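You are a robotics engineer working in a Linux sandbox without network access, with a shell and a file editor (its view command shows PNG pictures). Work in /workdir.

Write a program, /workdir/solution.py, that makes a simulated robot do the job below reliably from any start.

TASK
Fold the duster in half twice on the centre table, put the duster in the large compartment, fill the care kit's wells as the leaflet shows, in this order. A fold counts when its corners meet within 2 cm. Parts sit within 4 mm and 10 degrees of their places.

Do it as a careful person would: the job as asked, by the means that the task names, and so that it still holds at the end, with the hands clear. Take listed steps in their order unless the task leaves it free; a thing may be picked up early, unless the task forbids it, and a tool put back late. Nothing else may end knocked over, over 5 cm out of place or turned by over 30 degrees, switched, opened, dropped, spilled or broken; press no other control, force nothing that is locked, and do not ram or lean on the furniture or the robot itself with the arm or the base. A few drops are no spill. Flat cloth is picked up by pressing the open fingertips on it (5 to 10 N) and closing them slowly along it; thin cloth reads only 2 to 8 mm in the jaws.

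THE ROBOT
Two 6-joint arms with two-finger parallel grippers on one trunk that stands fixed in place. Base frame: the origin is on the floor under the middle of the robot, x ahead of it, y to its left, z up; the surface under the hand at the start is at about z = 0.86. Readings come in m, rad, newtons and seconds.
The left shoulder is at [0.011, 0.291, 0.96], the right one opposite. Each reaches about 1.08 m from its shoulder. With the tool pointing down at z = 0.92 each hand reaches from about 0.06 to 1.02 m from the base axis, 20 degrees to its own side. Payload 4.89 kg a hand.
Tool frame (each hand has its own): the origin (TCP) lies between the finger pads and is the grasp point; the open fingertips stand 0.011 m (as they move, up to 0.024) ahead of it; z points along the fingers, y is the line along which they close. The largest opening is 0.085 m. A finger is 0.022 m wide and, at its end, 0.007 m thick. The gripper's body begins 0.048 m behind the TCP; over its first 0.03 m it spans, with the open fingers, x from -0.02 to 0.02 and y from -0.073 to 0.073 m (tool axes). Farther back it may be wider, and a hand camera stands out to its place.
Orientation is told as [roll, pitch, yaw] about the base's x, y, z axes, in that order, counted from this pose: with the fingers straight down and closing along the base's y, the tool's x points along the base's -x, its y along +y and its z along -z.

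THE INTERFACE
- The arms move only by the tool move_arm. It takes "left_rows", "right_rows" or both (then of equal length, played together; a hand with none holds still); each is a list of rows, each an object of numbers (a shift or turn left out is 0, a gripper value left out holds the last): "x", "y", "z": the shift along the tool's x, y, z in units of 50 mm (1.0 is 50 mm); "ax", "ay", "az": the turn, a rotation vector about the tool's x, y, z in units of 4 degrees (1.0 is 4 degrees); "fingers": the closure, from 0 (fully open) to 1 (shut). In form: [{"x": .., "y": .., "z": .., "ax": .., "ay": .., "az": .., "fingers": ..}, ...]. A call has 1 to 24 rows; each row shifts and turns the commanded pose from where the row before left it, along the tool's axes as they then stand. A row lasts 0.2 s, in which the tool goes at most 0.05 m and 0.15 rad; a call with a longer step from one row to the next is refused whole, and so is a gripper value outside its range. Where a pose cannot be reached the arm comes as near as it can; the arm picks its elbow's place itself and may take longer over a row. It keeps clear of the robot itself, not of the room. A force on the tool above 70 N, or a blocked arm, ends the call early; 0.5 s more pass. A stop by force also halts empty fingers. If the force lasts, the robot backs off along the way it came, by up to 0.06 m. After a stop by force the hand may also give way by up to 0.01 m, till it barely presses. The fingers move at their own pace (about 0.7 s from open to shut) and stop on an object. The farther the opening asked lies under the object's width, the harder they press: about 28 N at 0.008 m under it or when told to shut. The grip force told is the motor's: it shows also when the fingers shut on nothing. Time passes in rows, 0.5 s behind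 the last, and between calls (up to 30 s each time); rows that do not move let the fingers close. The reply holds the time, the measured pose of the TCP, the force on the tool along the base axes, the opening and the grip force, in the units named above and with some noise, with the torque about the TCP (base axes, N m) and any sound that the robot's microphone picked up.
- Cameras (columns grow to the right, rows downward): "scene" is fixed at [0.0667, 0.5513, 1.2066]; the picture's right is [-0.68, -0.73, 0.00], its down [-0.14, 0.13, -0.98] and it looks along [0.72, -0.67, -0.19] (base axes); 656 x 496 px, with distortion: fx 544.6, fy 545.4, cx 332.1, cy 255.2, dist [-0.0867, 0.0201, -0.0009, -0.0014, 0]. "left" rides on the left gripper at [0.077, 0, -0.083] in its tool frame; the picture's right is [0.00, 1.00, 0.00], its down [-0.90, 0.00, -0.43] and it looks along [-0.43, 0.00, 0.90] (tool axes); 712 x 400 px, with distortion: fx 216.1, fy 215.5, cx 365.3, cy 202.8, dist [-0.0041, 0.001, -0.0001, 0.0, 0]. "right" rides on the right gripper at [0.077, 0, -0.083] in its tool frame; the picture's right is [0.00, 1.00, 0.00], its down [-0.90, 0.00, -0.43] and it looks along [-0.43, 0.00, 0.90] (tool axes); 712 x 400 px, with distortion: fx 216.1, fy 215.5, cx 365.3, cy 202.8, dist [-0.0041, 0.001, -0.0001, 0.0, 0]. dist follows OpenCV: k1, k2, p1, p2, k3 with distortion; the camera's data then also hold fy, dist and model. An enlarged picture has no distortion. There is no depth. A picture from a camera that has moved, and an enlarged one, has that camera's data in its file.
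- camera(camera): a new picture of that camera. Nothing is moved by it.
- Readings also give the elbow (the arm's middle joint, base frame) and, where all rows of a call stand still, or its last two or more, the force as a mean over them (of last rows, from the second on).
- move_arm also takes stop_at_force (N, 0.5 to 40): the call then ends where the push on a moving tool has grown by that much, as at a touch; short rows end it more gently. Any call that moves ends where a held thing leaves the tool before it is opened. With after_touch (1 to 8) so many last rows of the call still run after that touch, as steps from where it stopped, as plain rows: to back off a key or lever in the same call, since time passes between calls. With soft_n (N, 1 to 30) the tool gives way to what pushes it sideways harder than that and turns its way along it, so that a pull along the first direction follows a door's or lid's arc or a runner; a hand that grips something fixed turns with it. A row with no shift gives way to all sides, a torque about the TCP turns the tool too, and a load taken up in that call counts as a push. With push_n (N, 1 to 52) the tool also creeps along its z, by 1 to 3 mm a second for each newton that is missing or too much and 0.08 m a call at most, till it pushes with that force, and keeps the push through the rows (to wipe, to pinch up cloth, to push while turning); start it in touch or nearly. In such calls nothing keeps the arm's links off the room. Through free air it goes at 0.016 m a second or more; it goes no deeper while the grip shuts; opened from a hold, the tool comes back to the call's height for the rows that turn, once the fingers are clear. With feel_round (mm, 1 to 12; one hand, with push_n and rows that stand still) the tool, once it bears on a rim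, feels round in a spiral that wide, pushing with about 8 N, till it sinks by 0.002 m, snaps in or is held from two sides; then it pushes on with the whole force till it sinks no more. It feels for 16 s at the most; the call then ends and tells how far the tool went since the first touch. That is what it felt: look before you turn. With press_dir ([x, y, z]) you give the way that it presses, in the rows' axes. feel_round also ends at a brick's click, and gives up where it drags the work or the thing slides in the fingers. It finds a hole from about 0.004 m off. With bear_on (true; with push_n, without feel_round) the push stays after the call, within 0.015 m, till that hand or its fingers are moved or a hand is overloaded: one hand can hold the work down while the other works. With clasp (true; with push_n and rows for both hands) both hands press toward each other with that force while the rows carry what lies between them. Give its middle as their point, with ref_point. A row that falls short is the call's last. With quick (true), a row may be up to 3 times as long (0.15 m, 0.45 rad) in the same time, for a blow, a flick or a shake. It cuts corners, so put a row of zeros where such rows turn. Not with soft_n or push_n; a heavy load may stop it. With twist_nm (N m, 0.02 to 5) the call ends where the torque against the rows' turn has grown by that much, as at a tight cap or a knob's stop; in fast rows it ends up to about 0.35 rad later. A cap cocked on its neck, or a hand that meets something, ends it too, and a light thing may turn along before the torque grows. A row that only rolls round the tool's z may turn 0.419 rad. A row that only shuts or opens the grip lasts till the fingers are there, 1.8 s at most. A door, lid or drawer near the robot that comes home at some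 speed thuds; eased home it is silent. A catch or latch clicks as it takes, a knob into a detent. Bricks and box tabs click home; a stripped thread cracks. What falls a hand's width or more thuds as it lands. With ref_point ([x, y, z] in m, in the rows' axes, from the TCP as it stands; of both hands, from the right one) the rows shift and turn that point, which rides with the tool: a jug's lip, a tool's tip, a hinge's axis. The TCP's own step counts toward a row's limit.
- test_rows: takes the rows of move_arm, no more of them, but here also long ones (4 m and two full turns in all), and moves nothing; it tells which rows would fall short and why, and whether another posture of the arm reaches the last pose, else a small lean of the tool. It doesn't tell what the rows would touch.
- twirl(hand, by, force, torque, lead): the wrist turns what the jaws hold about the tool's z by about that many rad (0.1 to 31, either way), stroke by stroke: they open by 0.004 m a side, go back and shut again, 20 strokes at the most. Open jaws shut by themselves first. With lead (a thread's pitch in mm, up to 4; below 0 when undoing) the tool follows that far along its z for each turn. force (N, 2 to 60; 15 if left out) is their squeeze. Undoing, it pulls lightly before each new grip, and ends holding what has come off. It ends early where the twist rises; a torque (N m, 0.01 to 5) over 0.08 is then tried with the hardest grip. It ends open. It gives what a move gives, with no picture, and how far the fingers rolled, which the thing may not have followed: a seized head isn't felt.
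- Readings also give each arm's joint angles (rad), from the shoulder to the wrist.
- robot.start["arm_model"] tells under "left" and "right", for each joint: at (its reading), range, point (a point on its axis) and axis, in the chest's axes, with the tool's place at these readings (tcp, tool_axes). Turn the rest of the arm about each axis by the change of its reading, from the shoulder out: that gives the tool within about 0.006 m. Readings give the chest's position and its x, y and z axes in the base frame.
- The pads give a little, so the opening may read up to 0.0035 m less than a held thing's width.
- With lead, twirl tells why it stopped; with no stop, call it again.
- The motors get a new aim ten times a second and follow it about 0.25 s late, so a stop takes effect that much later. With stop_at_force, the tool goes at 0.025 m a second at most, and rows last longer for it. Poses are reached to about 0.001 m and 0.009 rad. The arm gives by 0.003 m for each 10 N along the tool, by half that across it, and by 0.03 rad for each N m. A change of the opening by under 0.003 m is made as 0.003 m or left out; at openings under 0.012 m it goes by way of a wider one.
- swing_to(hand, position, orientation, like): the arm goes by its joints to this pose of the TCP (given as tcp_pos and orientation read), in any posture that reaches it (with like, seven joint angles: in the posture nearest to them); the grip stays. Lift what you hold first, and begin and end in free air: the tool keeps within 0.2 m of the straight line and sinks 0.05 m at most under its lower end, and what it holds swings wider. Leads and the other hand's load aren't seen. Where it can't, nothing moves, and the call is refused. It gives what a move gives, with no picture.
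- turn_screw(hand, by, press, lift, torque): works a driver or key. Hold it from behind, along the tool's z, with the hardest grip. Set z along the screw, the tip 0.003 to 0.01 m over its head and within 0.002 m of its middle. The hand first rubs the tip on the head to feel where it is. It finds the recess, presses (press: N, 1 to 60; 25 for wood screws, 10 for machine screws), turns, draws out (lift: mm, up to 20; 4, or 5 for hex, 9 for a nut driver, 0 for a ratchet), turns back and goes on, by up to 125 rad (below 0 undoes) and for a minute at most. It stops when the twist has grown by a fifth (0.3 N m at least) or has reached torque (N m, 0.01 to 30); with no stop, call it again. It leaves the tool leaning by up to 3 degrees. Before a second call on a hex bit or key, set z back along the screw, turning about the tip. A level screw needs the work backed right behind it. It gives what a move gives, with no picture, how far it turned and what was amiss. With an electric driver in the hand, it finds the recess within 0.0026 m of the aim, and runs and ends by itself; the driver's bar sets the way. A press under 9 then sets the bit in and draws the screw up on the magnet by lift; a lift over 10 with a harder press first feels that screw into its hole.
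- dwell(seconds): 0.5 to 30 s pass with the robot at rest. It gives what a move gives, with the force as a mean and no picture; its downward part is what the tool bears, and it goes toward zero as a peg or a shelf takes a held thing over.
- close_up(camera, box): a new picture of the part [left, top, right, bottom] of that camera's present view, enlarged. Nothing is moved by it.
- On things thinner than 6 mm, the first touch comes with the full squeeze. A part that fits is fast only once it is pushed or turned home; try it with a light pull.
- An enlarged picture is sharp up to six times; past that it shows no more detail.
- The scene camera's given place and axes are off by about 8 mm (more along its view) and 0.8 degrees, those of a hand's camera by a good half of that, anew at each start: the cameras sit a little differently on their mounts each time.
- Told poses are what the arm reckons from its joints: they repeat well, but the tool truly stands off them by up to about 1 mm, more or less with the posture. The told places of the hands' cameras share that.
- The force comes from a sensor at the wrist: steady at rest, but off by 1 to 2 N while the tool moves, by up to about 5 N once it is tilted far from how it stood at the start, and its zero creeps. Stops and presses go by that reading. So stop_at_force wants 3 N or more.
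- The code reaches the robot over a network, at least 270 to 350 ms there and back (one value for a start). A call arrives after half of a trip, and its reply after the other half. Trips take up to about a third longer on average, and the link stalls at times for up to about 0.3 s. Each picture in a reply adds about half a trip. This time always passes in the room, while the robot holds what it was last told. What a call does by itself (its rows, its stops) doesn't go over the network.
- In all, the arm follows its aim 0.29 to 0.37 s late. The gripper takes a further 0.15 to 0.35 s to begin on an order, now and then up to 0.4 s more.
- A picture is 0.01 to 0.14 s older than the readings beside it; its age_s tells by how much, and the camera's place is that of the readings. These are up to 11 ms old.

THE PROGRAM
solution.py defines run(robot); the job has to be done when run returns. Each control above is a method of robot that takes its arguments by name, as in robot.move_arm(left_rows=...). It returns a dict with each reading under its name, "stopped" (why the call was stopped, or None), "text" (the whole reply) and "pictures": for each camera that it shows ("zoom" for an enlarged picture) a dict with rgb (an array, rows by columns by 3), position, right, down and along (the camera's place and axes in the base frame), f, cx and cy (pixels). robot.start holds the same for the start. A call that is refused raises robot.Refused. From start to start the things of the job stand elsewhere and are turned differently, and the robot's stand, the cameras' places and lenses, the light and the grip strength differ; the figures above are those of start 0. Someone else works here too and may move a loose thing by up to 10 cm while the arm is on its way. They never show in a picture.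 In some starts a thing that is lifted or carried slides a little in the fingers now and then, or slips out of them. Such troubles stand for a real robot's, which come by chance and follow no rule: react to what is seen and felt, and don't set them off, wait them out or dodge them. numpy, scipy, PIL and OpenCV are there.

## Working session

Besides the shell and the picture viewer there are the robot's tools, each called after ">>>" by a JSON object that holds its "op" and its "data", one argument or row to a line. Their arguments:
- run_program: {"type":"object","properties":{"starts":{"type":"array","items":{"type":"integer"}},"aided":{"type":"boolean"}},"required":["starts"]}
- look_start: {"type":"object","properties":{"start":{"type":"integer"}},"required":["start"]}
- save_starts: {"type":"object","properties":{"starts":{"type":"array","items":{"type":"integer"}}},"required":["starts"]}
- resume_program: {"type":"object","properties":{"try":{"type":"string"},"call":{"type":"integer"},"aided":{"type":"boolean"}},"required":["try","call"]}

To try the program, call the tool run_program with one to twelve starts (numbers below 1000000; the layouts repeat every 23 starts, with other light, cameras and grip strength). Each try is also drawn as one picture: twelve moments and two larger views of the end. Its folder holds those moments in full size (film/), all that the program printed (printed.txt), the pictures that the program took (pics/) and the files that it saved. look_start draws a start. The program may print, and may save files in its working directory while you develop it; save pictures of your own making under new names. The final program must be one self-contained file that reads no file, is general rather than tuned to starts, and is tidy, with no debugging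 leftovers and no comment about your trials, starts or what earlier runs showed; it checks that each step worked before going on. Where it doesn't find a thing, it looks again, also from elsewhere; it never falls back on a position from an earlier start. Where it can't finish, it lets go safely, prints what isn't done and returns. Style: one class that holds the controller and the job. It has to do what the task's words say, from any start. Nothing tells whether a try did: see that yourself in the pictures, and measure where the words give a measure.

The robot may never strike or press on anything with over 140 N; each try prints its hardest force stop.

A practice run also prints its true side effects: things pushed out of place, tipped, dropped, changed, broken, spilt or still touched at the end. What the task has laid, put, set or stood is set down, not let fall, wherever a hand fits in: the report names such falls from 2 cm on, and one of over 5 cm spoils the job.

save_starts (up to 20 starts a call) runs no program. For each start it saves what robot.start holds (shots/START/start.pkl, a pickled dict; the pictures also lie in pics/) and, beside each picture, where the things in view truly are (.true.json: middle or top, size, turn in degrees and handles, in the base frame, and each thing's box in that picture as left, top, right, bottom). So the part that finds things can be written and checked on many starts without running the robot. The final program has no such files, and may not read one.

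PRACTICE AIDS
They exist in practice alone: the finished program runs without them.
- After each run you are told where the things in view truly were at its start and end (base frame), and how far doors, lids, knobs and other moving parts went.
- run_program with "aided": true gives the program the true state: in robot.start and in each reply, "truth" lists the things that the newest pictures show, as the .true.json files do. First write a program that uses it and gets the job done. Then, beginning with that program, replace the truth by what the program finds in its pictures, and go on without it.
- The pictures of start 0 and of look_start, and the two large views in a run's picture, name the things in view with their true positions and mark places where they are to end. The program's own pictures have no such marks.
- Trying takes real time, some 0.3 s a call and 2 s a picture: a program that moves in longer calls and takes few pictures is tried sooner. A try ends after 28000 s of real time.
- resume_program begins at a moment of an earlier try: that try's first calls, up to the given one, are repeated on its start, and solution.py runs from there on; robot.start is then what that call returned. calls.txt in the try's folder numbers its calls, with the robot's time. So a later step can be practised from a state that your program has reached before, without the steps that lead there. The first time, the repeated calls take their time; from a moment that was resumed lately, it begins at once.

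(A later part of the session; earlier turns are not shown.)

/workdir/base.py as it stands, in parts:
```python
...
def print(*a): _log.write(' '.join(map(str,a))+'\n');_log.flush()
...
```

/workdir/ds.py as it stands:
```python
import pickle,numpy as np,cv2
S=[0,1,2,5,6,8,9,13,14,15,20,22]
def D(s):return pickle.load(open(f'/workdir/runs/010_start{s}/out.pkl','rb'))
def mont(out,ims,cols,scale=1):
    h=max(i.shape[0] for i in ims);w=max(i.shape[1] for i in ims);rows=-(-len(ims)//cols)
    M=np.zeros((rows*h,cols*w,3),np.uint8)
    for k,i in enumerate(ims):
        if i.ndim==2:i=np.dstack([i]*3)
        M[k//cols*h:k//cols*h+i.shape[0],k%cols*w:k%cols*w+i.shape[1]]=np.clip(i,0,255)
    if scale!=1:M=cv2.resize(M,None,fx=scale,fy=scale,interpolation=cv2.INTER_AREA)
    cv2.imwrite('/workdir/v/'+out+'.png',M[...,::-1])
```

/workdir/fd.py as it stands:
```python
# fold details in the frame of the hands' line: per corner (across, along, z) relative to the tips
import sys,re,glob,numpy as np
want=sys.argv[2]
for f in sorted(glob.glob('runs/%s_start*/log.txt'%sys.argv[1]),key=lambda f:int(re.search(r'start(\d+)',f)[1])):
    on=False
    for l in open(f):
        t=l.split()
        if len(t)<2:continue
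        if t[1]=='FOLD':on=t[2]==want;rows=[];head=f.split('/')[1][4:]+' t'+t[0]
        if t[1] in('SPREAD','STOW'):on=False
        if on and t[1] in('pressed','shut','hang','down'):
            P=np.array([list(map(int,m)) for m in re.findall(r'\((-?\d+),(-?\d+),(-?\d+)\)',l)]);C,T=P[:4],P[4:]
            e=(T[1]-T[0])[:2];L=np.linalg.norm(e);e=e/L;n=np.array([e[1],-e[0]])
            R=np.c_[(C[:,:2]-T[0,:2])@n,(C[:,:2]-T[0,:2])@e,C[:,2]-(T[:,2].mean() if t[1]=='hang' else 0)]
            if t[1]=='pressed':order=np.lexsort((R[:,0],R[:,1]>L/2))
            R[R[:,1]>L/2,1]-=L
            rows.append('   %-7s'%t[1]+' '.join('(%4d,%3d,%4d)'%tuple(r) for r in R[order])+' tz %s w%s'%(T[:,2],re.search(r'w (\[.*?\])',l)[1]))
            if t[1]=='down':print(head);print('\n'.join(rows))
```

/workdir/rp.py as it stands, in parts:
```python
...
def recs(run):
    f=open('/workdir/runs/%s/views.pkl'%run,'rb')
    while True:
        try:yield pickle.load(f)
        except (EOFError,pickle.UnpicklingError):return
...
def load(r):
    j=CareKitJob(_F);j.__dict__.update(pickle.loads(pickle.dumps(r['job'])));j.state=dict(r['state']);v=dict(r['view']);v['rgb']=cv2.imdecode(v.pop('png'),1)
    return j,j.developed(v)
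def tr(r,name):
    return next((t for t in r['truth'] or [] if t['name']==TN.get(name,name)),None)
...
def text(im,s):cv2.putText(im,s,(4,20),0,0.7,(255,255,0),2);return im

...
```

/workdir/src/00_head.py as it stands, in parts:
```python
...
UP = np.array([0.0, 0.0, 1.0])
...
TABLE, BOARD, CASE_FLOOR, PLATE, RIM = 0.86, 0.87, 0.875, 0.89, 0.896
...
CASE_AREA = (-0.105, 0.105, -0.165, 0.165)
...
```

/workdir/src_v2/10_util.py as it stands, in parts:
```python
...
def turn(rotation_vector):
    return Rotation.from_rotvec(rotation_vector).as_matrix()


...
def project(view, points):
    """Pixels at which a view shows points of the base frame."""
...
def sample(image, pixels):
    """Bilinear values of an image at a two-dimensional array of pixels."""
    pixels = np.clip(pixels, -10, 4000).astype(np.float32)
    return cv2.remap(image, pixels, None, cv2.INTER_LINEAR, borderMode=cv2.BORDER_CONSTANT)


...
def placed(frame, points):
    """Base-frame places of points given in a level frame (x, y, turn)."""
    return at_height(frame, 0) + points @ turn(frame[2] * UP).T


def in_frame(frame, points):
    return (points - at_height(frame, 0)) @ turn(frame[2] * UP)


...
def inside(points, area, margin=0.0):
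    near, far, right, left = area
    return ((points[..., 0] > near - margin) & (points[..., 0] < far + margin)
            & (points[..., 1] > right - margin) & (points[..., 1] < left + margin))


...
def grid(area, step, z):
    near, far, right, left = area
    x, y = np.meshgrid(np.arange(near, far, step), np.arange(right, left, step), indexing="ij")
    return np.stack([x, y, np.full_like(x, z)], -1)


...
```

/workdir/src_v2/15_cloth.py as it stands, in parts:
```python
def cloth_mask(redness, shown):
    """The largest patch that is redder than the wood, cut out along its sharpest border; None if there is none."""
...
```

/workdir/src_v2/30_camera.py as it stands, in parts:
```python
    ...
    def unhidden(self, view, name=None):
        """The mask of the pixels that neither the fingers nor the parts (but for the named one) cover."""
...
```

```bash
cd /workdir; python3 fs.py 017 | cut -c1-200 | head -60; python3 - <<'E'
from rp import *
r=next(r for r in recs('017_start3') if r['by'][0]=='see_duster')
print(r['t'],tr(r,'duster'))
E
cat t6.py | head -30; cat t8.py
```

```text
017_start0 s S S S S S ~ e S e S 
   F1@446 [-142,149,148,-112] w[2.4,2.4] h:21/35 d:9/36 => 9/35 (0.55 0.299 0.180) e e s
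017_start1 s e S 
   F1@195 [-75,-77,132,134] w[0.0,2.4] => 209/165 (0.79 0.308 0.254) 
   F1@222 [-77,-32,132,133] w[0.0,2.4] => 209/137 (0.75 0.307 0.253) S 
   F1@290 [149,146,-93,-88] w[2.4,2.4] h:25/31 d:26/35 => 26/34 (0.50 0.311 0.152) 
   F2@333 [147,-148,-153,141] w[3.5,2.4] h:79 d:102 => 101 (0.31 0.193 0.178) s s e S 
   F1@549 [-148,137,149,-144] w[0.0,2.4] => 281/253 (0.93 0.307 0.291) S
017_start3 s s e e 
   F1@221 [-132,42,147,-149] w[2.4,2.4] h:17/15 d:39/13 => 38/13 (0.55 0.310 0.170) 
   F2@268 [-140,-150,140,153] w[2.4,3.2] h:84 d:87 => 88 (0.32 0.191 0.172) s s s S 
   F1@457 [-135,147,146,-137] w[2.4,2.4] h:14/34 d:18/27 => 18/27 (0.52 0.306 0.157) 
   F2@493 [-148,-141,152,132] ~ w[2.4,0.0] => 280 (0.48 0.288 0.159) S ~ s
017_start4 s e s s e s s e ~ s e e e s s
017_start5 s s s s S s e S S 
   F1@443 [-137,148,143,-136] w[2.3,2.3] h:32/25 d:10/10 => 10/11 (0.58 0.325 0.177) e ~ s s e
017_start7 s S 
   F1@144 [-135,149,144,-98] w[0.0,2.4] => 276/232 (0.83 0.302 0.280) 
   F1@171 [-129,148,143,-87] w[0.0,4.3] => 284/202 (0.80 0.300 0.285) S 
   F1@248 [147,-130,-145,142] w[0.0,2.4] => 278/235 (0.92 0.304 0.295) S 
   F1@323 [-146,-135,156,138] w[1.9,2.4] h:38/27 d:27/25 => 28/26 (0.48 0.297 0.151) 
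   F2@368 [-141,126,145,-129] w[5.6,1.9] h:29 d:29 => 28 (0.27 0.164 0.160) s !the duster lies out of the hands' reach !the duster lies out of the hands' reach !the duster lies out of the hands' reach
017_start10 s e e e S 
   F1@289 [-137,142,146,-137] w[2.4,2.4] h:36/19 d:28/6 => 29/7 (0.53 0.310 0.157) 
   F2@326 [152,134,-150,-143] w[2.4,2.4] h:98 d:104 => 105 (0.32 0.195 0.181) s s s S s 
   F1@572 [-99,127,132,-126] w[0.0,2.4] => 225/219 (0.84 0.313 0.260) S
017_start11 s e S 
   F1@189 [145,-139,-134,147] ~ w[0.0,2.3] => 240/283 (0.93 0.306 0.297) S 
   F1@267 [-146,145,147,-138] w[2.3,2.0] h:10/18 d:7/8 => 7/8 (0.52 0.312 0.157) 
   F2@304 [151,146,-151,-144] w[5.6,3.3] h:25 d:33 => 32 (0.29 0.171 0.163) s s s s s ~ s ~ !the duster was not found !the duster was not found !the duster was not found !the duster lies out of the ha
017_start14 s e e s e e ~ S e 
   F1@420 [148,152,-137,-142] w[0.0,2.5] => 251/285 (0.93 0.303 0.300) S e S S 
   F1@613 [145,157,-136,-147] w[2.2,2.5] h:23/19 d:11/30
017_start16 s S e s e s e e 
   F1@401 [148,-137,-124,143] ^ !the arm was stopped: stopped in row 15 ( => 287/268 (0.94 0.301 0.300) S 
   F1@458 [-136,149,148,-122] w[0.0,2.3] => 286/229 (0.92 0.302 0.297) 
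   F1@490 [-136,150,148,-81] w[0.001,0.001] => 280/237 (0.92 0.303 0.295) 
   F1@518 [-131,149,147,-90] w[2.0,3.1] h:14/48 d:41/68 => 39/66 (0.53 0.304 0.161) 
   F2@558 [140,145,-150,-150] w[6.2,2.3] h:129 d:144
017_start17 s s e ~ s s s e 
   F1@362 [-146,-141,144,147] ~ w[26.5,2.5] h:28/244 d:108/241 => 108/240 (0.38 0.277 0.166) 
   F2@401 [-105,-88,138,-102] ~ w[0.0,2.5] => 232 (0.35 0.253 0.166) S e e s S
017_start19 s S 
   F1@151 [149,147,-98,-98] w[0.0,2.4] => 247/194 (0.83 0.304 0.271) 
   F1@179 [150,146,-47,-97] w[2.1,0.0] => 207/208 (0.80 0.310 0.239) S 
   F1@248 [-98,-124,148,149] w[0.0,2.4] => 224/228 (0.81 0.304 0.251) S 
   F1@324 [150,149,-94,-98] w[2.4,2.4] h:18/32 d:29/38 => 30/38 (0.53 0.313 0.157) 
   F2@367 [146,-147,-152,146] ^ !the arms were stopped: stopped in row 3  => 300 (0.50 0.309 0.164) S S S S S
62.5 {'name': 'duster', 'centre': [0.721, 0.187, 0.88], 'corners': [[0.703, 0.295, 0.861], [0.679, 0.116, 0.865], [0.777, 0.1, 0.869], [0.756, 0.27, 0.861]], 'top_z': 0.918, 'own_corners': [[0.745, 0.075, 0.861], [0.758, 0.176, 0.861], [0.703, 0.295, 0.861], [0.69, 0.108, 0.866]], 'lies_open': 0.2}
# planner test on true layouts with the kinematic stand-in
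import sys,time,os
os.chdir('tmp');sys.path.insert(0,'..')
from solution import *
import fake
from tr import truth
def tpose(t,c,n):
    m=vec(*t['centre']);h=CareKitJob.length(n)
    if t['tilt']<5:a=UP
    else:
        a=heading(np.radians(t['yaw']+90))
        rel=m-c;out=vec(0,1,0) if rel[1]>.17 else vec(0,-1,0) if (rel[1]<-.3 and abs(a[1])>.7) else vec(-1,0,0)
        if t['tilt']<60:a=np.cos(np.radians(t['tilt']))*UP+np.sin(np.radians(t['tilt']))*out
        else:a=a*np.sign(a@out)
    return {'foot':m-a*h/2,'axis':a,'mark':1}
_sk=CareKitJob.skimming;_pl=CareKitJob.play;F={};last=[0]
def sk(s,w):
    r=_sk(s,w);F[id(r[0])]=(r,len(w));return r
def pl(s,p,*a,**k):
    if id(p.get('right',[0])[0]) in F:r,n=F[id(p['right'][0])];last[0]='(%d,%dr,%.0f)'%(n,len(r[2]),r[2].max()*1000)
    return _pl(s,p,*a,**k)
CareKitJob.skimming=sk;CareKitJob.play=pl
def world(s):
    T=truth(s);c=vec(*T['large compartment']['top']);j=CareKitJob(fake.Fake(s));j.set_case(vec(c[0],c[1]-.059,0));j.bench=j.case;j.board=(-.182,.114,-.222,.222)
    j.fixtures['board']=[box_on(j.bench,j.board,TABLE,BOARD)]
    j.parts={n:tpose(T[TN[n]],c,n) for n in PARTS if TN[n] in T};j.rest('left');return j
if __name__=='__main__':
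  for s in (map(int,sys.argv[1:]) if len(sys.argv)>1 else range(23)):
    j=world(s);o=[];t0=time.time()
    for n in PARTS:
# cloth planner test on true layouts with the kinematic stand-in
from t6 import *
import solution
def square(j,m,a,b,ang=0):
    e=heading(ang);f=np.cross(UP,e);C=[m+sx*a/2*e+sy*b/2*f for sx,sy in((-1,-1),(1,-1),(1,1),(-1,1))]
    border=np.vstack([np.linspace(C[i],C[(i+1)%4],int(np.linalg.norm(C[i]-C[(i+1)%4])*1000),endpoint=False) for i in range(4)])
    cs=corners_of(border)
    for c in cs:c['mark']=c['square']
    return {'border':border,'corners':cs,'area':a*b,'middle':m}
solution.log=lambda *a:print('  ',*[np.round(x,2) if isinstance(x,(float,np.ndarray)) else x for x in a]) if a[0] in('FOLD','STOW','SPREAD') else 0
CareKitJob.note=CareKitJob.cloth_err=CareKitJob.crease_err=lambda *a:''
_p=CareKitJob.play;gap=[1,0]
def p(s,paths,*a,**k):
    if len(paths)==2:gap[0]=min(gap[0],s.arms_apart(paths['right'],paths['left'],.0).min());gap[1]=max(gap[1],*[np.degrees(np.arccos(-x[1][:,2,2].clip(-1,1))).max() for x in paths.values()])
    return _p(s,paths,*a,**k)
CareKitJob.play=p
def G():print('      gap %.3f lean %.0f  %.1fs'%(*gap,time.time()-t0));gap[:]=1,0
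for s in map(int,sys.argv[1:]):
    j=world(s);print(s,j.case);t0=time.time();j.zone=(-.229,.204,.222,.69);j.fixtures['dispenser']=[box_on(j.bench,(-.03,.5,.685,1.2),TABLE,TABLE+.21)]
    j.parts={n:p for n,p in j.parts.items() if p['foot'][1]-j.case[1]<.157}
    try:
        d=square(j,placed(j.bench,vec(-.04,.41,TABLE)),.29,.29)
        w=j.fold(max((j.first_crease(d,h) for h in j.edge_holds(d) if h['ends']),key=lambda h:h['worth']),1);m=j.tips().mean(0)-.07*w;m[2]=TABLE;G();j.rest(*HANDS)
        d=square(j,m,.145,.29,np.arctan2(w[1],w[0]))
        w=j.fold(j.second_crease(d,w),2);m=j.tips().mean(0)-.07*w;m[2]=TABLE;G();j.rest(*HANDS)
        d=square(j,m,.145,.145,np.arctan2(w[1],w[0]));j.stow(d,w);G();j.rest(*HANDS)
    except Trouble as e:print('  TROUBLE',e)
```

```bash
cd /workdir; python3 - <<'E'
from rp import *
ims=[]
for r in recs('017_start11'):
    if r['by'][0]=='see_duster' and 175<r['t']<345:
        j,v=load(r);ims.append(text(v['rgb'].copy(),'t%d'%r['t']));print(r['t'],v['rgb'].shape,tr(r,'duster')['own_corners'])
mont('a',ims,2,1.0)
E
```

```text
188.9 (398, 712, 3) [[0.67, 0.253, 0.866], [0.953, 0.236, 0.874], [0.944, -0.056, 0.875], [0.664, -0.039, 0.861]]
224.8 (398, 712, 3) [[0.694, 0.269, 0.867], [0.933, 0.243, 0.875], [0.936, -0.051, 0.876], [0.654, -0.022, 0.861]]
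267.2 (398, 712, 3) [[0.94, 0.237, 0.861], [0.649, 0.224, 0.861], [0.66, -0.071, 0.861], [0.945, -0.055, 0.874]]
303.8 (398, 712, 3) [[0.69, 0.229, 0.863], [0.685, 0.224, 0.861], [0.68, -0.073, 0.861], [0.685, -0.066, 0.861]]
```

View /workdir/v/a.png

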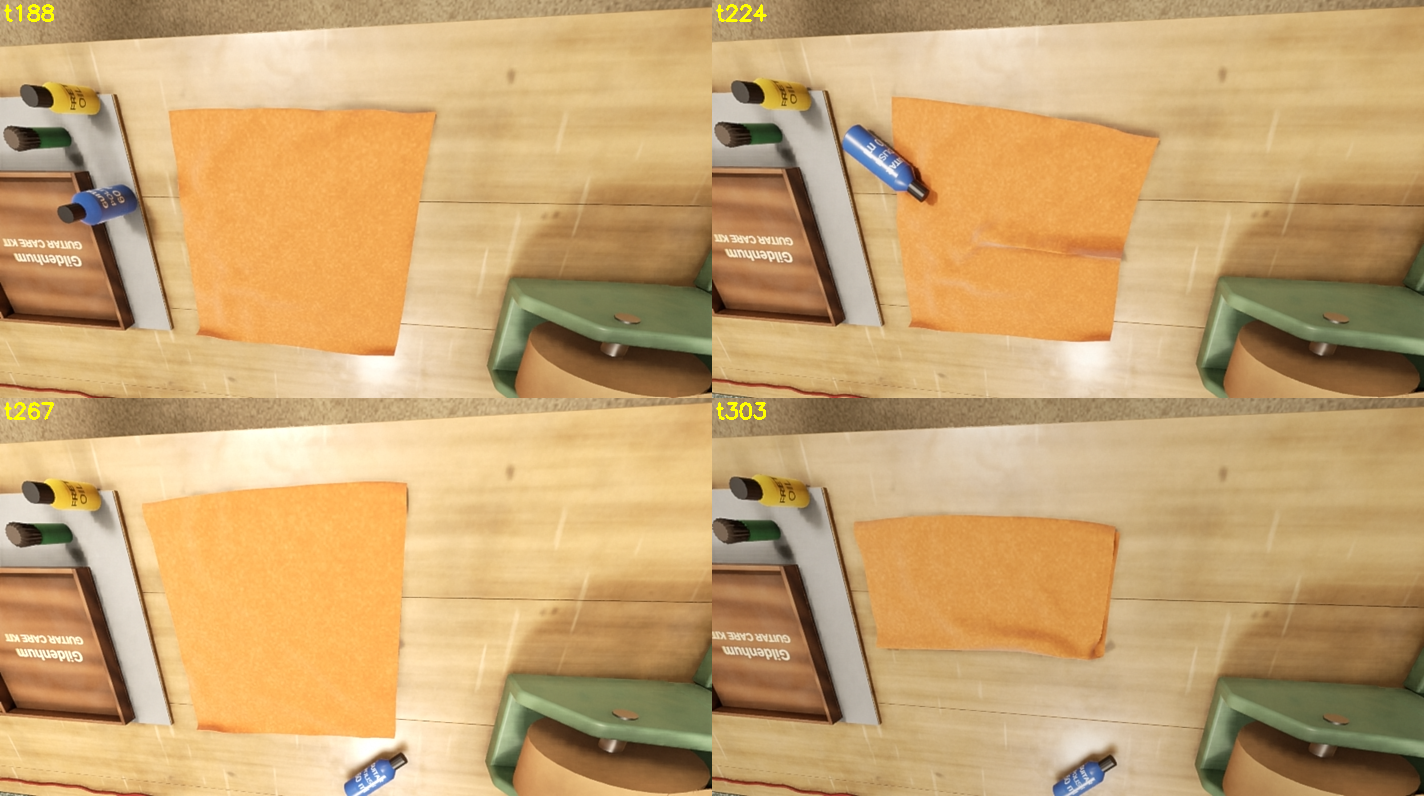

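```bash
cd /workdir; python3 fd.py 017 2 | grep -A4 -E "start11|start7"; grep -n -A9 "FOLD 2" runs/017_start11/log.txt | cut -c1-220; grep -n -A8 "FOLD 1" runs/017_start11/log.txt | tail -9| cut -c1-220
```

```text
start7 t368
   pressed(-147,-22,   6) (-127, -4,   3) ( 127, -3,   1) ( 138,-28,   1) tz [5 0] w[45.6, 45.1]
   shut   (-129,-23,   6) (-108, -7,   2) ( 114,  1,   1) ( 117,-27,   1) tz [6 3] w[7.2, 7.6]
   hang   (  -6,-22,-134) (  -1, -3,-112) (   0,  0,-128) (  12,-23,-126) tz [172 170] w[5.6, 1.9]
   down   (-129,-18,   9) (-114, -4,   5) (-127,  0,   9) (-108,-20,   3) tz [15 15] w[5.6, 1.9]
--
start11 t304
   pressed(-148, -9,   3) (-142,-14,   1) ( 145,-10,   1) ( 151,-16,   1) tz [2 2] w[45.2, 45.2]
   shut   (-132,  0,   3) (-126, -7,   1) ( 130, -6,   1) ( 134,-16,   1) tz [6 4] w[7.3, 3.3]
   hang   ( -12, -8,-137) (  -4,-16,-127) (  -1,  6,-137) (  -3,-17,-133) tz [172 171] w[5.6, 3.3]
   down   (-132, -9,   7) (-123,-24,   2) (-129,  8,   3) (-122,-22,   2) tz [15 15] w[5.9, 3.3]
57: 304 FOLD 2 0.496 (-1, 1) away [0.322, -0.947, 0.0] line [1.0, -0.014, 0.0] side [151, 146, -151, -144] span 111
58- 318 pressed 0.49 (103,330,3) (98,324,1) (91,30,1) (97,36,1) | tips (110,181,2) (214,179,2) w [45.2, 45.2] F [[-1, -1, 8], [0, 0, 8]]
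59- 327 shut 0.43 (111,313,3) (103,308,1) (91,47,1) (101,51,1) | tips (109,181,6) (214,180,4) w [7.3, 3.3] F 
60- 328 lifted 0.42 (103,306,3) (96,300,1) (91,51,1) (101,55,1) | tips (109,180,31) (214,180,28) w [5.6, 3.3] F 
61- 332 hang 0.07 (24,274,34) (19,264,44) (18,263,38) (42,269,34) | tips (36,265,172) (141,301,171) w [5.6, 3.3] F 
62- 337 down 0.26 (59,170,7) (48,157,2) (50,156,2) (77,173,3) | tips (110,47,15) (215,82,15) w [5.9, 3.3] F [[2, -1, 1], [0, 0, 0]]
63- 340 opened 0.28 (58,170,6) (48,157,2) (50,156,2) (76,173,2) | tips (110,47,15) (215,82,14) w [30.0, 29.7] F 
64- 348 SEEN 2 0.29 0.171 0.163 0.28 (58,170,6) (48,157,2) (50,156,2) (76,173,2) | tips (-140,-259,285) (179,304,361) w [85.1, 85.1] F 
65- 348 SPREAD tips False 0.043 0.0 (-1, 1) c2:133 c3:141 span 158
66- 358 pressed 0.28 (59,170,6) (48,157,2) (50,156,2) (76,173,3) | tips (105,34,0) (215,146,2) w [38.9, 38.9] F [[0, -2, 7], [1, 0, 8]]
49: 267 FOLD 1 0.301 (1, -1) away [1.0, -0.021, 0.0] line [-0.045, 0.999, 0.0] side [-146, 145, 147, -138] span 265
50- 278 pressed 1.0 (349,339,1) (58,326,1) (69,31,1) (354,47,14) | tips (216,55,0) (203,320,0) w [38.0, 38.0] F [[0, -1, 8], [-1, 0, 8]]
51- 282 shut 0.9 (333,343,1) (76,328,1) (86,30,1) (338,48,14) | tips (216,55,1) (204,320,2) w [2.3, 2.0] F 
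52- 284 lifted 0.87 (330,343,1) (79,328,1) (90,32,1) (336,48,14) | tips (216,55,26) (203,320,27) w [2.3, 2.0] F 
53- 288 hang 0.11 (8,334,39) (4,327,45) (-5,33,42) (11,40,47) | tips (-14,51,170) (-8,316,170) w [2.3, 2.0] F 
54- 294 down 0.49 (99,331,2) (94,326,1) (89,29,1) (94,36,1) | tips (215,47,12) (222,312,12) w [2.3, 2.0] F [[0, -1, 0], [0, 0, -1]]
55- 296 opened 0.51 (99,331,3) (94,326,1) (89,29,1) (94,36,1) | tips (216,47,12) (221,311,12) w [30.4, 30.0] F 
56- 304 SEEN 1 0.52 0.312 0.157 0.51 (99,331,3) (94,326,1) (89,29,1) (94,36,1) | tips (-141,-258,286) (179,305,361) w [85.1, 84.8] F 
57- 304 FOLD 2 0.496 (-1, 1) away [0.322, -0.947, 0.0] line [1.0, -0.014, 0.0] side [151, 146, -151, -144] span 111
```

```bash
cd /workdir; python3 - <<'E'
from rp import *
ims=[]
R=[r for r in recs('017_start4') if r['by'][0]=='see_duster']
for r in R[2:4]:
    j,v=load(r);ims.append(text(v['rgb'].copy(),'t%d'%r['t']))
    c=v['colours'];red=c@np.float32([1,-1.35,.35]);ims.append(np.dstack([np.clip(128+300*red,0,255).astype(np.uint8)]*3))
    print(j.white,np.percentile(v['rgb'][100:300,200:500].reshape(-1,3),[10,50,90],axis=0))
mont('a',ims,2,0.8)
E
```

```text
{'right': array([203.5, 194. , 186. ]), 'left': array([178., 162., 152.])} [[220. 156.  82.]
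 [239. 184. 129.]
 [254. 208. 170.]]
{'right': array([203.5, 194. , 186. ]), 'left': array([178., 162., 152.])} [[242. 178.  89.]
 [254. 188. 100.]
 [255. 209. 154.]]
```

View /workdir/v/a.png

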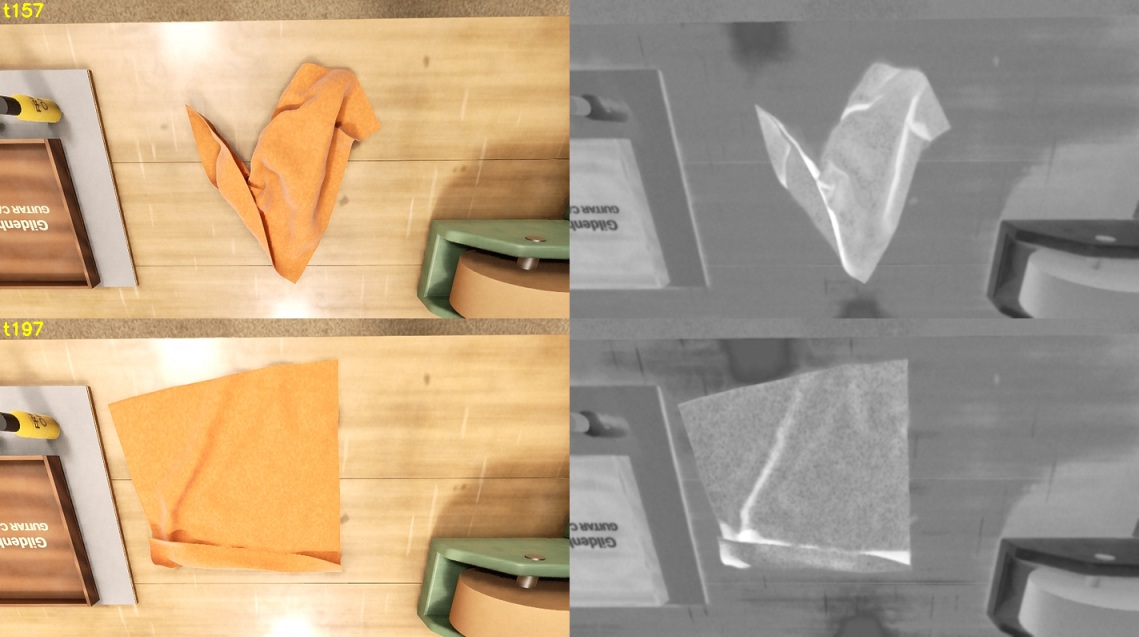

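```bash
cd /workdir; cat > tmp/a.py <<'E'
from rp import *
import glob,os
data=[]
for d in sorted(glob.glob('runs/01[567]_start*')):
    n=0
    for r in recs(os.path.basename(d)):
        if r['by'][0]!='see_duster' and 'duster' not in r['by'][0]:continue
        t=tr(r,'duster')
        if not t or 'zone' not in r['job'] or r['job']['zone'] is None:continue
        j,v=load(r);near,far,right,left=j.zone
        cells=placed(j.bench,grid((near+.002,far,right-.04,left),.001,TABLE+.002));px=project(v,cells)
        shown=(sample(j.unhidden(v),px)>.99)&~inside(in_frame(j.case,cells),CASE_AREA,.02)
        data.append(dict(name=os.path.basename(d)+' t%d'%r['t'],rgb=sample(v['rgb'],px),white=j.white['left'],shown=shown,o=cells[0,0],a=j.bench[2],C=np.array(t['own_corners']),open=t['lies_open']))
print(len(data));pickle.dump(data,open('tmp/plans.pkl','wb'))
E
PYTHONPATH=.:$PYTHONPATH python3 tmp/a.py; ls -la tmp/plans.pkl
cat > tmp/b.py <<'E'
from rp import *
data=pickle.load(open('tmp/plans.pkl','rb'));seen=set()
for d in data:
    k=d['name'].split()[0]
    if d['open']<.8 or k in seen:continue
    seen.add(k)
    P=((d['C']-d['o'])@turn(d['a']*UP))[:,1::-1]*1000
    m=np.zeros(d['shown'].shape,np.uint8);cv2.fillConvexPoly(m,cv2.convexHull(P.astype(np.int32)),1)
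    a=ndimage.binary_erosion(m,iterations=25)&d['shown'];b=~ndimage.binary_dilation(m,iterations=25)&d['shown'];b[:,:45]=0
    c=cv2.GaussianBlur((d['rgb']/d['white']).astype(np.float32),(0,0),1.5);R,G,B=cv2.split(c)
    o=[]
    for f in (R-1.35*G+.35*B,(R-B)/R,(R-G)/R,R-B):
        o.append('%5.2f %5.2f|%5.2f %5.2f'%(*np.percentile(f[b],[50,99]),*np.percentile(f[a],[1,50])))
    print('%-18s'%d['name'],'  '.join(o),np.median(d['rgb'][a],0).astype(int))
E
PYTHONPATH=.:$PYTHONPATH python3 tmp/b.py
```

```text
447
-rw-r--r-- 1 agent agent 399121139 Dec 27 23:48 tmp/plans.pkl
015_start10 t288    0.02  0.09| 0.20  0.23   0.27  0.40| 0.48  0.61   0.08  0.16| 0.24  0.28   0.35  0.46| 0.66  0.86 [223 155  79]
015_start17 t249    0.01  0.08| 0.22  0.26   0.30  0.42| 0.53  0.64   0.08  0.16| 0.25  0.30   0.39  0.50| 0.76  0.93 [213 145  74]
015_start19 t350    0.05  0.42| 0.27  0.30   0.34  0.77| 0.58  0.66   0.11  0.46| 0.29  0.32   0.45  0.98| 0.88  0.99 [214 140  70]
015_start21 t275    0.05  0.10| 0.24  0.27   0.33  0.44| 0.62  0.66   0.11  0.19| 0.30  0.32   0.39  0.47| 0.82  0.86 [223 140  73]
015_start3 t277     0.03  0.08| 0.09  0.13   0.28  0.42| 0.52  0.58   0.09  0.17| 0.20  0.23   0.32  0.42| 0.63  0.71 [254 179  95]
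016_start10 t300    0.03  0.10| 0.23  0.25   0.29  0.40| 0.56  0.61   0.09  0.17| 0.26  0.28   0.40  0.51| 0.87  0.95 [244 169  86]
016_start11 t154   -0.00  0.07| 0.12  0.15   0.25  0.43| 0.40  0.56   0.06  0.16| 0.17  0.23   0.31  0.45| 0.54  0.76 [254 182  97]
016_start17 t153    0.02  0.27| 0.24  0.26   0.31  0.64| 0.61  0.65   0.09  0.30| 0.28  0.30   0.41  0.91| 0.90  0.94 [216 147  74]
016_start18 t143    0.00  0.09| 0.21  0.24   0.28  0.41| 0.59  0.62   0.07  0.16| 0.26  0.28   0.39  0.50| 0.90  0.94 [243 163  81]
016_start26 t202    0.02  0.05| 0.06  0.16   0.26  0.40| 0.36  0.57   0.08  0.15| 0.14  0.24   0.29  0.40| 0.40  0.70 [230 173  94]
016_start28 t269    0.04  0.09| 0.19  0.20   0.27  0.41| 0.58  0.61   0.09  0.17| 0.25  0.27   0.34  0.45| 0.80  0.83 [244 177  94]
016_start3 t187     0.03  0.09| 0.09  0.13   0.29  0.44| 0.54  0.59   0.09  0.18| 0.19  0.23   0.36  0.46| 0.69  0.76 [255 180  95]
016_start33 t235    0.04  0.11| 0.27  0.30   0.31  0.41| 0.60  0.64   0.10  0.17| 0.29  0.31   0.43  0.52| 0.92  0.98 [236 155  78]
016_start34 t389    0.00  0.08| 0.07  0.11   0.26  0.45| 0.47  0.56   0.07  0.18| 0.17  0.21   0.31  0.43| 0.59  0.70 [254 187 101]
016_start40 t221    0.02  0.07| 0.19  0.22   0.29  0.41| 0.55  0.64   0.09  0.16| 0.26  0.29   0.35  0.44| 0.71  0.83 [210 142  73]
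016_start5 t244     0.03  0.07| 0.14  0.16   0.28  0.40| 0.51  0.57   0.09  0.16| 0.22  0.25   0.30  0.39| 0.60  0.67 [240 179  99]
017_start0 t144     0.01  0.07| 0.18  0.20   0.29  0.42| 0.57  0.61   0.08  0.16| 0.24  0.26   0.38  0.49| 0.82  0.87 [250 172  86]
017_start1 t154     0.05  0.10| 0.22  0.25   0.32  0.43| 0.54  0.65   0.12  0.19| 0.27  0.32   0.35  0.44| 0.66  0.79 [231 157  84]
017_start10 t245    0.04  0.10| 0.21  0.26   0.28  0.40| 0.39  0.61   0.09  0.17| 0.20  0.28   0.40  0.52| 0.60  0.96 [249 173  89]
017_start11 t188    0.00  0.08| 0.14  0.16   0.26  0.45| 0.50  0.59   0.07  0.18| 0.21  0.24   0.31  0.43| 0.66  0.77 [245 173  88]
017_start14 t300    0.05  0.11| 0.14  0.19   0.31  0.44| 0.54  0.61   0.10  0.18| 0.21  0.25   0.45  0.57| 0.82  0.92 [255 183  94]
017_start16 t364    0.04  0.10| 0.21  0.23   0.33  0.47| 0.62  0.66   0.12  0.21| 0.30  0.32   0.33  0.41| 0.70  0.74 [194 126  62]
017_start17 t317    0.03  0.11| 0.26  0.29   0.32  0.43| 0.62  0.64   0.10  0.18| 0.29  0.31   0.45  0.53| 0.97  1.00 [229 156  79]
017_start19 t150    0.04  0.10| 0.26  0.29   0.33  0.44| 0.62  0.66   0.11  0.18| 0.29  0.32   0.43  0.53| 0.91  0.96 [208 136  67]
017_start3 t221     0.02  0.18| 0.15  0.17   0.28  0.59| 0.58  0.61   0.09  0.27| 0.24  0.26   0.31  0.66| 0.69  0.72 [236 159  84]
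017_start4 t197     0.00  0.14| 0.06  0.09   0.26  0.56| 0.47  0.55   0.07  0.21| 0.16  0.19   0.35  0.80| 0.67  0.78 [255 187  98]
017_start5 t322     0.03  0.07| 0.14  0.17   0.28  0.42| 0.48  0.58   0.09  0.17| 0.22  0.25   0.31  0.40| 0.57  0.71 [250 186 102]
017_start7 t143     0.03  0.07| 0.18  0.21   0.27  0.40| 0.43  0.62   0.09  0.15| 0.21  0.28   0.34  0.44| 0.56  0.83 [221 155  80]/workdir/tmp/b.py:12: RuntimeWarning: invalid value encountered in divide
  for f in (R-1.35*G+.35*B,(R-B)/R,(R-G)/R,R-B):
```

```bash
cd /workdir; cat > tmp/b.py <<'E'
from rp import *
data=pickle.load(open('tmp/plans.pkl','rb'))
def new_mask(redness, shown):
    smooth = cv2.blur(redness, (9, 9))[shown]
    wood, cloth = np.percentile(smooth, 15), np.percentile(smooth, 97)
    for _ in range(3):
        above = smooth > (wood + cloth) / 2
        wood, cloth = np.median(smooth[~above]), np.median(smooth[above])
    level = (redness - wood) / max(cloth - wood, 1e-3)
    labels, count = ndimage.label(ndimage.binary_opening((level > 0.65) & shown, iterations=4))
    if count == 0 or cloth - wood < 0.1:
        return None,cloth-wood
    core = labels == 1 + np.argmax(np.bincount(labels.ravel())[1:])
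    table = ndimage.binary_erosion(level < 0.25, iterations=2) | ~shown | (ndimage.distance_transform_edt(~core) > 45)
    image = np.dstack([np.clip(60 + 130 * level, 0, 255).astype(np.uint8)] * 3)
    flooded = cv2.watershed(image, np.where(core, 2, table).astype(np.int32))
    return ndimage.binary_opening(ndimage.binary_fill_holes(flooded == 2), iterations=2),cloth-wood
out=[];con=[]
for d in data:
    c=cv2.GaussianBlur((d['rgb']/d['white']).astype(np.float32),(0,0),.8)
    a=cloth_mask(c@np.float32([1,-1.35,.35]),d['shown']);b,k=new_mask(c@np.float32([1,-.85,-.15]),d['shown']);con.append(k)
    z=np.zeros_like(d['shown']);a=z if a is None else a;b=z if b is None else b
    x=ndimage.binary_erosion(a^b,iterations=1).sum();out.append((x,d,a,b))
out.sort(key=lambda o:-o[0]);print([o[0] for o in out[:60]],np.percentile(con,[0,1,5,50]))
ims=[];cnt={}
for x,d,a,b in out:
    k=d['name'].split()[0];cnt[k]=cnt.get(k,0)+1
    if cnt[k]>2:continue
    im=d['rgb'].copy()
    for m,col in((a,(255,0,0)),(b,(0,0,255))):cv2.drawContours(im,cv2.findContours(m.astype(np.uint8),cv2.RETR_EXTERNAL,cv2.CHAIN_APPROX_NONE)[0],-1,col,1)
    ims.append(text(im[:430,:500].copy(),d['name']))
    if len(ims)==20:break
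mont('a',ims,5,.62)
E
PYTHONPATH=.:$PYTHONPATH python3 tmp/b.py
```

```text
[np.int64(60387), np.int64(37939), np.int64(28545), np.int64(24911), np.int64(14214), np.int64(12689), np.int64(12479), np.int64(9429), np.int64(5001), np.int64(4980), np.int64(4587), np.int64(4323), np.int64(4140), np.int64(3626), np.int64(3434), np.int64(3302), np.int64(2916), np.int64(2894), np.int64(2792), np.int64(2409), np.int64(2175), np.int64(2154), np.int64(2117), np.int64(2082), np.int64(2001), np.int64(1952), np.int64(1924), np.int64(1921), np.int64(1909), np.int64(1865), np.int64(1848), np.int64(1783), np.int64(1719), np.int64(1695), np.int64(1650), np.int64(1549), np.int64(1534), np.int64(1525), np.int64(1471), np.int64(1433), np.int64(1433), np.int64(1404), np.int64(1372), np.int64(1361), np.int64(1360), np.int64(1345), np.int64(1321), np.int64(1318), np.int64(1224), np.int64(1214), np.int64(1167), np.int64(1166), np.int64(1132), np.int64(1121), np.int64(1104), np.int64(1097), np.int64(1036), np.int64(1033), np.int64(1031), np.int64(1013)] [0.04195143 0.04389083 0.04917624 0.28160638]
```

View /workdir/v/a.png

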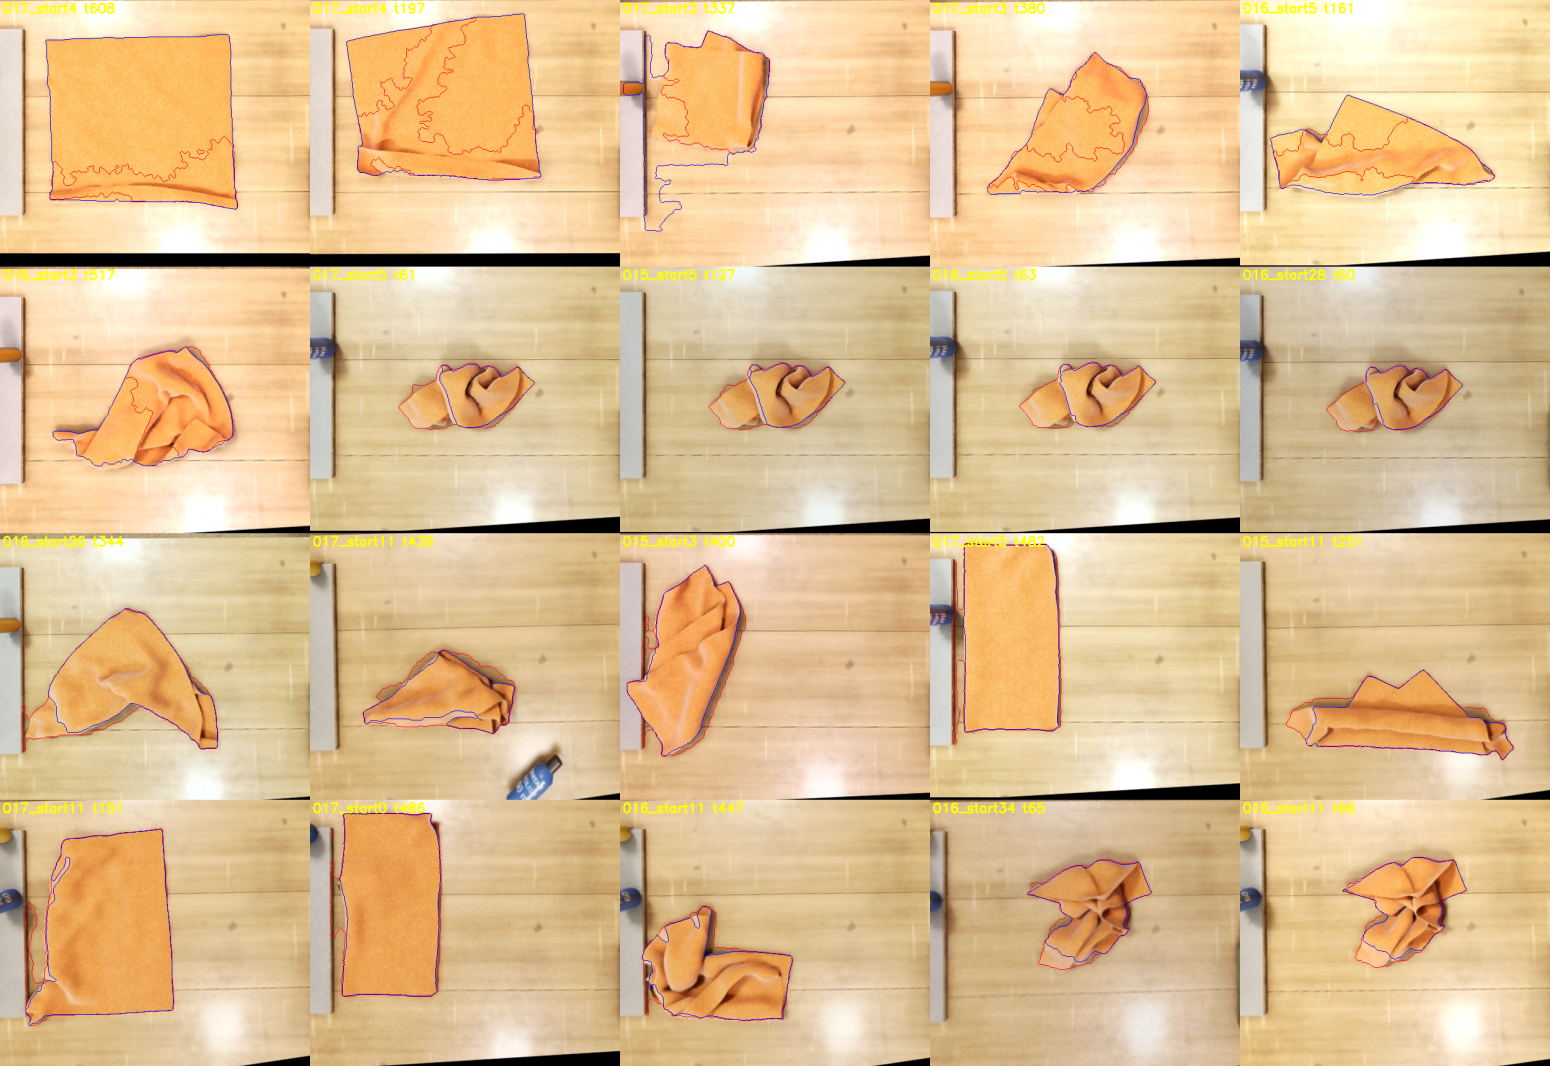

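```bash
cd /workdir; cat > tmp/b.py <<'E'
from rp import *
data=pickle.load(open('tmp/plans.pkl','rb'))
def new_mask(colours, glare, shown):
    lean = 0.12 + 0.4 * min(8 * glare, 1)
    redness = colours @ np.float32([1, lean - 1.35, 0.35 - lean])
    smooth = cv2.blur(redness, (9, 9))[shown]
    wood, cloth = np.median(smooth), np.percentile(smooth, 99)
    wood = np.median(smooth[smooth < (wood + cloth) / 2])
    cloth = np.median(smooth[smooth > wood + max(0.4*(cloth-wood),0.0)])
    level = (redness - wood) / max(cloth - wood, 1e-3)
    labels, count = ndimage.label(ndimage.binary_opening((level > 0.55) & shown, iterations=4))
    if count == 0 or cloth - wood < 0.1:
        return None,cloth-wood
    core = labels == 1 + np.argmax(np.bincount(labels.ravel())[1:])
    table = ndimage.binary_erosion(level < 0.25, iterations=2) | ~shown | (ndimage.distance_transform_edt(~core) > 45)
    image = np.dstack([np.clip(60 + 130 * level, 0, 255).astype(np.uint8)] * 3)
    flooded = cv2.watershed(image, np.where(core, 2, table).astype(np.int32))
    return ndimage.binary_opening(ndimage.binary_fill_holes(flooded == 2), iterations=2),cloth-wood
out=[];con=[];G=[]
for d in data:
    c=cv2.GaussianBlur((d['rgb']/d['white']).astype(np.float32),(0,0),.8)
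    g=np.mean((d['rgb'][...,0]>251)&(d['rgb'][...,2]<130));G.append(g)
    a=cloth_mask(c@np.float32([1,-1.35,.35]),d['shown']);b,k=new_mask(c,g,d['shown']);con.append(k)
    z=np.zeros_like(d['shown']);a=z if a is None else a;b=z if b is None else b
    x=ndimage.binary_erosion(a^b,iterations=1).sum();out.append((x,d,a,b,g))
out.sort(key=lambda o:-o[0]);print([int(o[0]) for o in out[:60]],np.percentile(con,[0,1,5,10,50]),np.percentile(G,[50,75,90,95,100]))
ims=[];cnt={}
for x,d,a,b,g in out:
    k=d['name'].split()[0];cnt[k]=cnt.get(k,0)+1
    if cnt[k]>2:continue
    im=d['rgb'].copy()
    for m,col in((a,(255,0,0)),(b,(0,0,255))):cv2.drawContours(im,cv2.findContours(m.astype(np.uint8),cv2.RETR_EXTERNAL,cv2.CHAIN_APPROX_NONE)[0],-1,col,1)
    ims.append(text(im[:430,:500].copy(),d['name']+' %.2f'%g))
    if len(ims)==20:break
mont('a',ims,5,.62)
E
PYTHONPATH=.:$PYTHONPATH python3 tmp/b.py
```

```text
[60571, 38188, 28602, 25026, 12610, 12488, 9891, 6090, 3271, 2625, 2217, 1734, 1712, 1685, 1625, 1572, 1446, 1406, 1360, 1253, 1116, 1111, 1001, 965, 929, 899, 820, 808, 803, 782, 759, 747, 726, 707, 705, 681, 677, 650, 631, 628, 604, 604, 598, 585, 578, 561, 529, 528, 512, 507, 500, 485, 474, 474, 457, 453, 444, 438, 432, 423] [0.03518281 0.03753832 0.04023653 0.05151247 0.22168395] [0.         0.00198588 0.09818777 0.1851499  0.37413282]
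```

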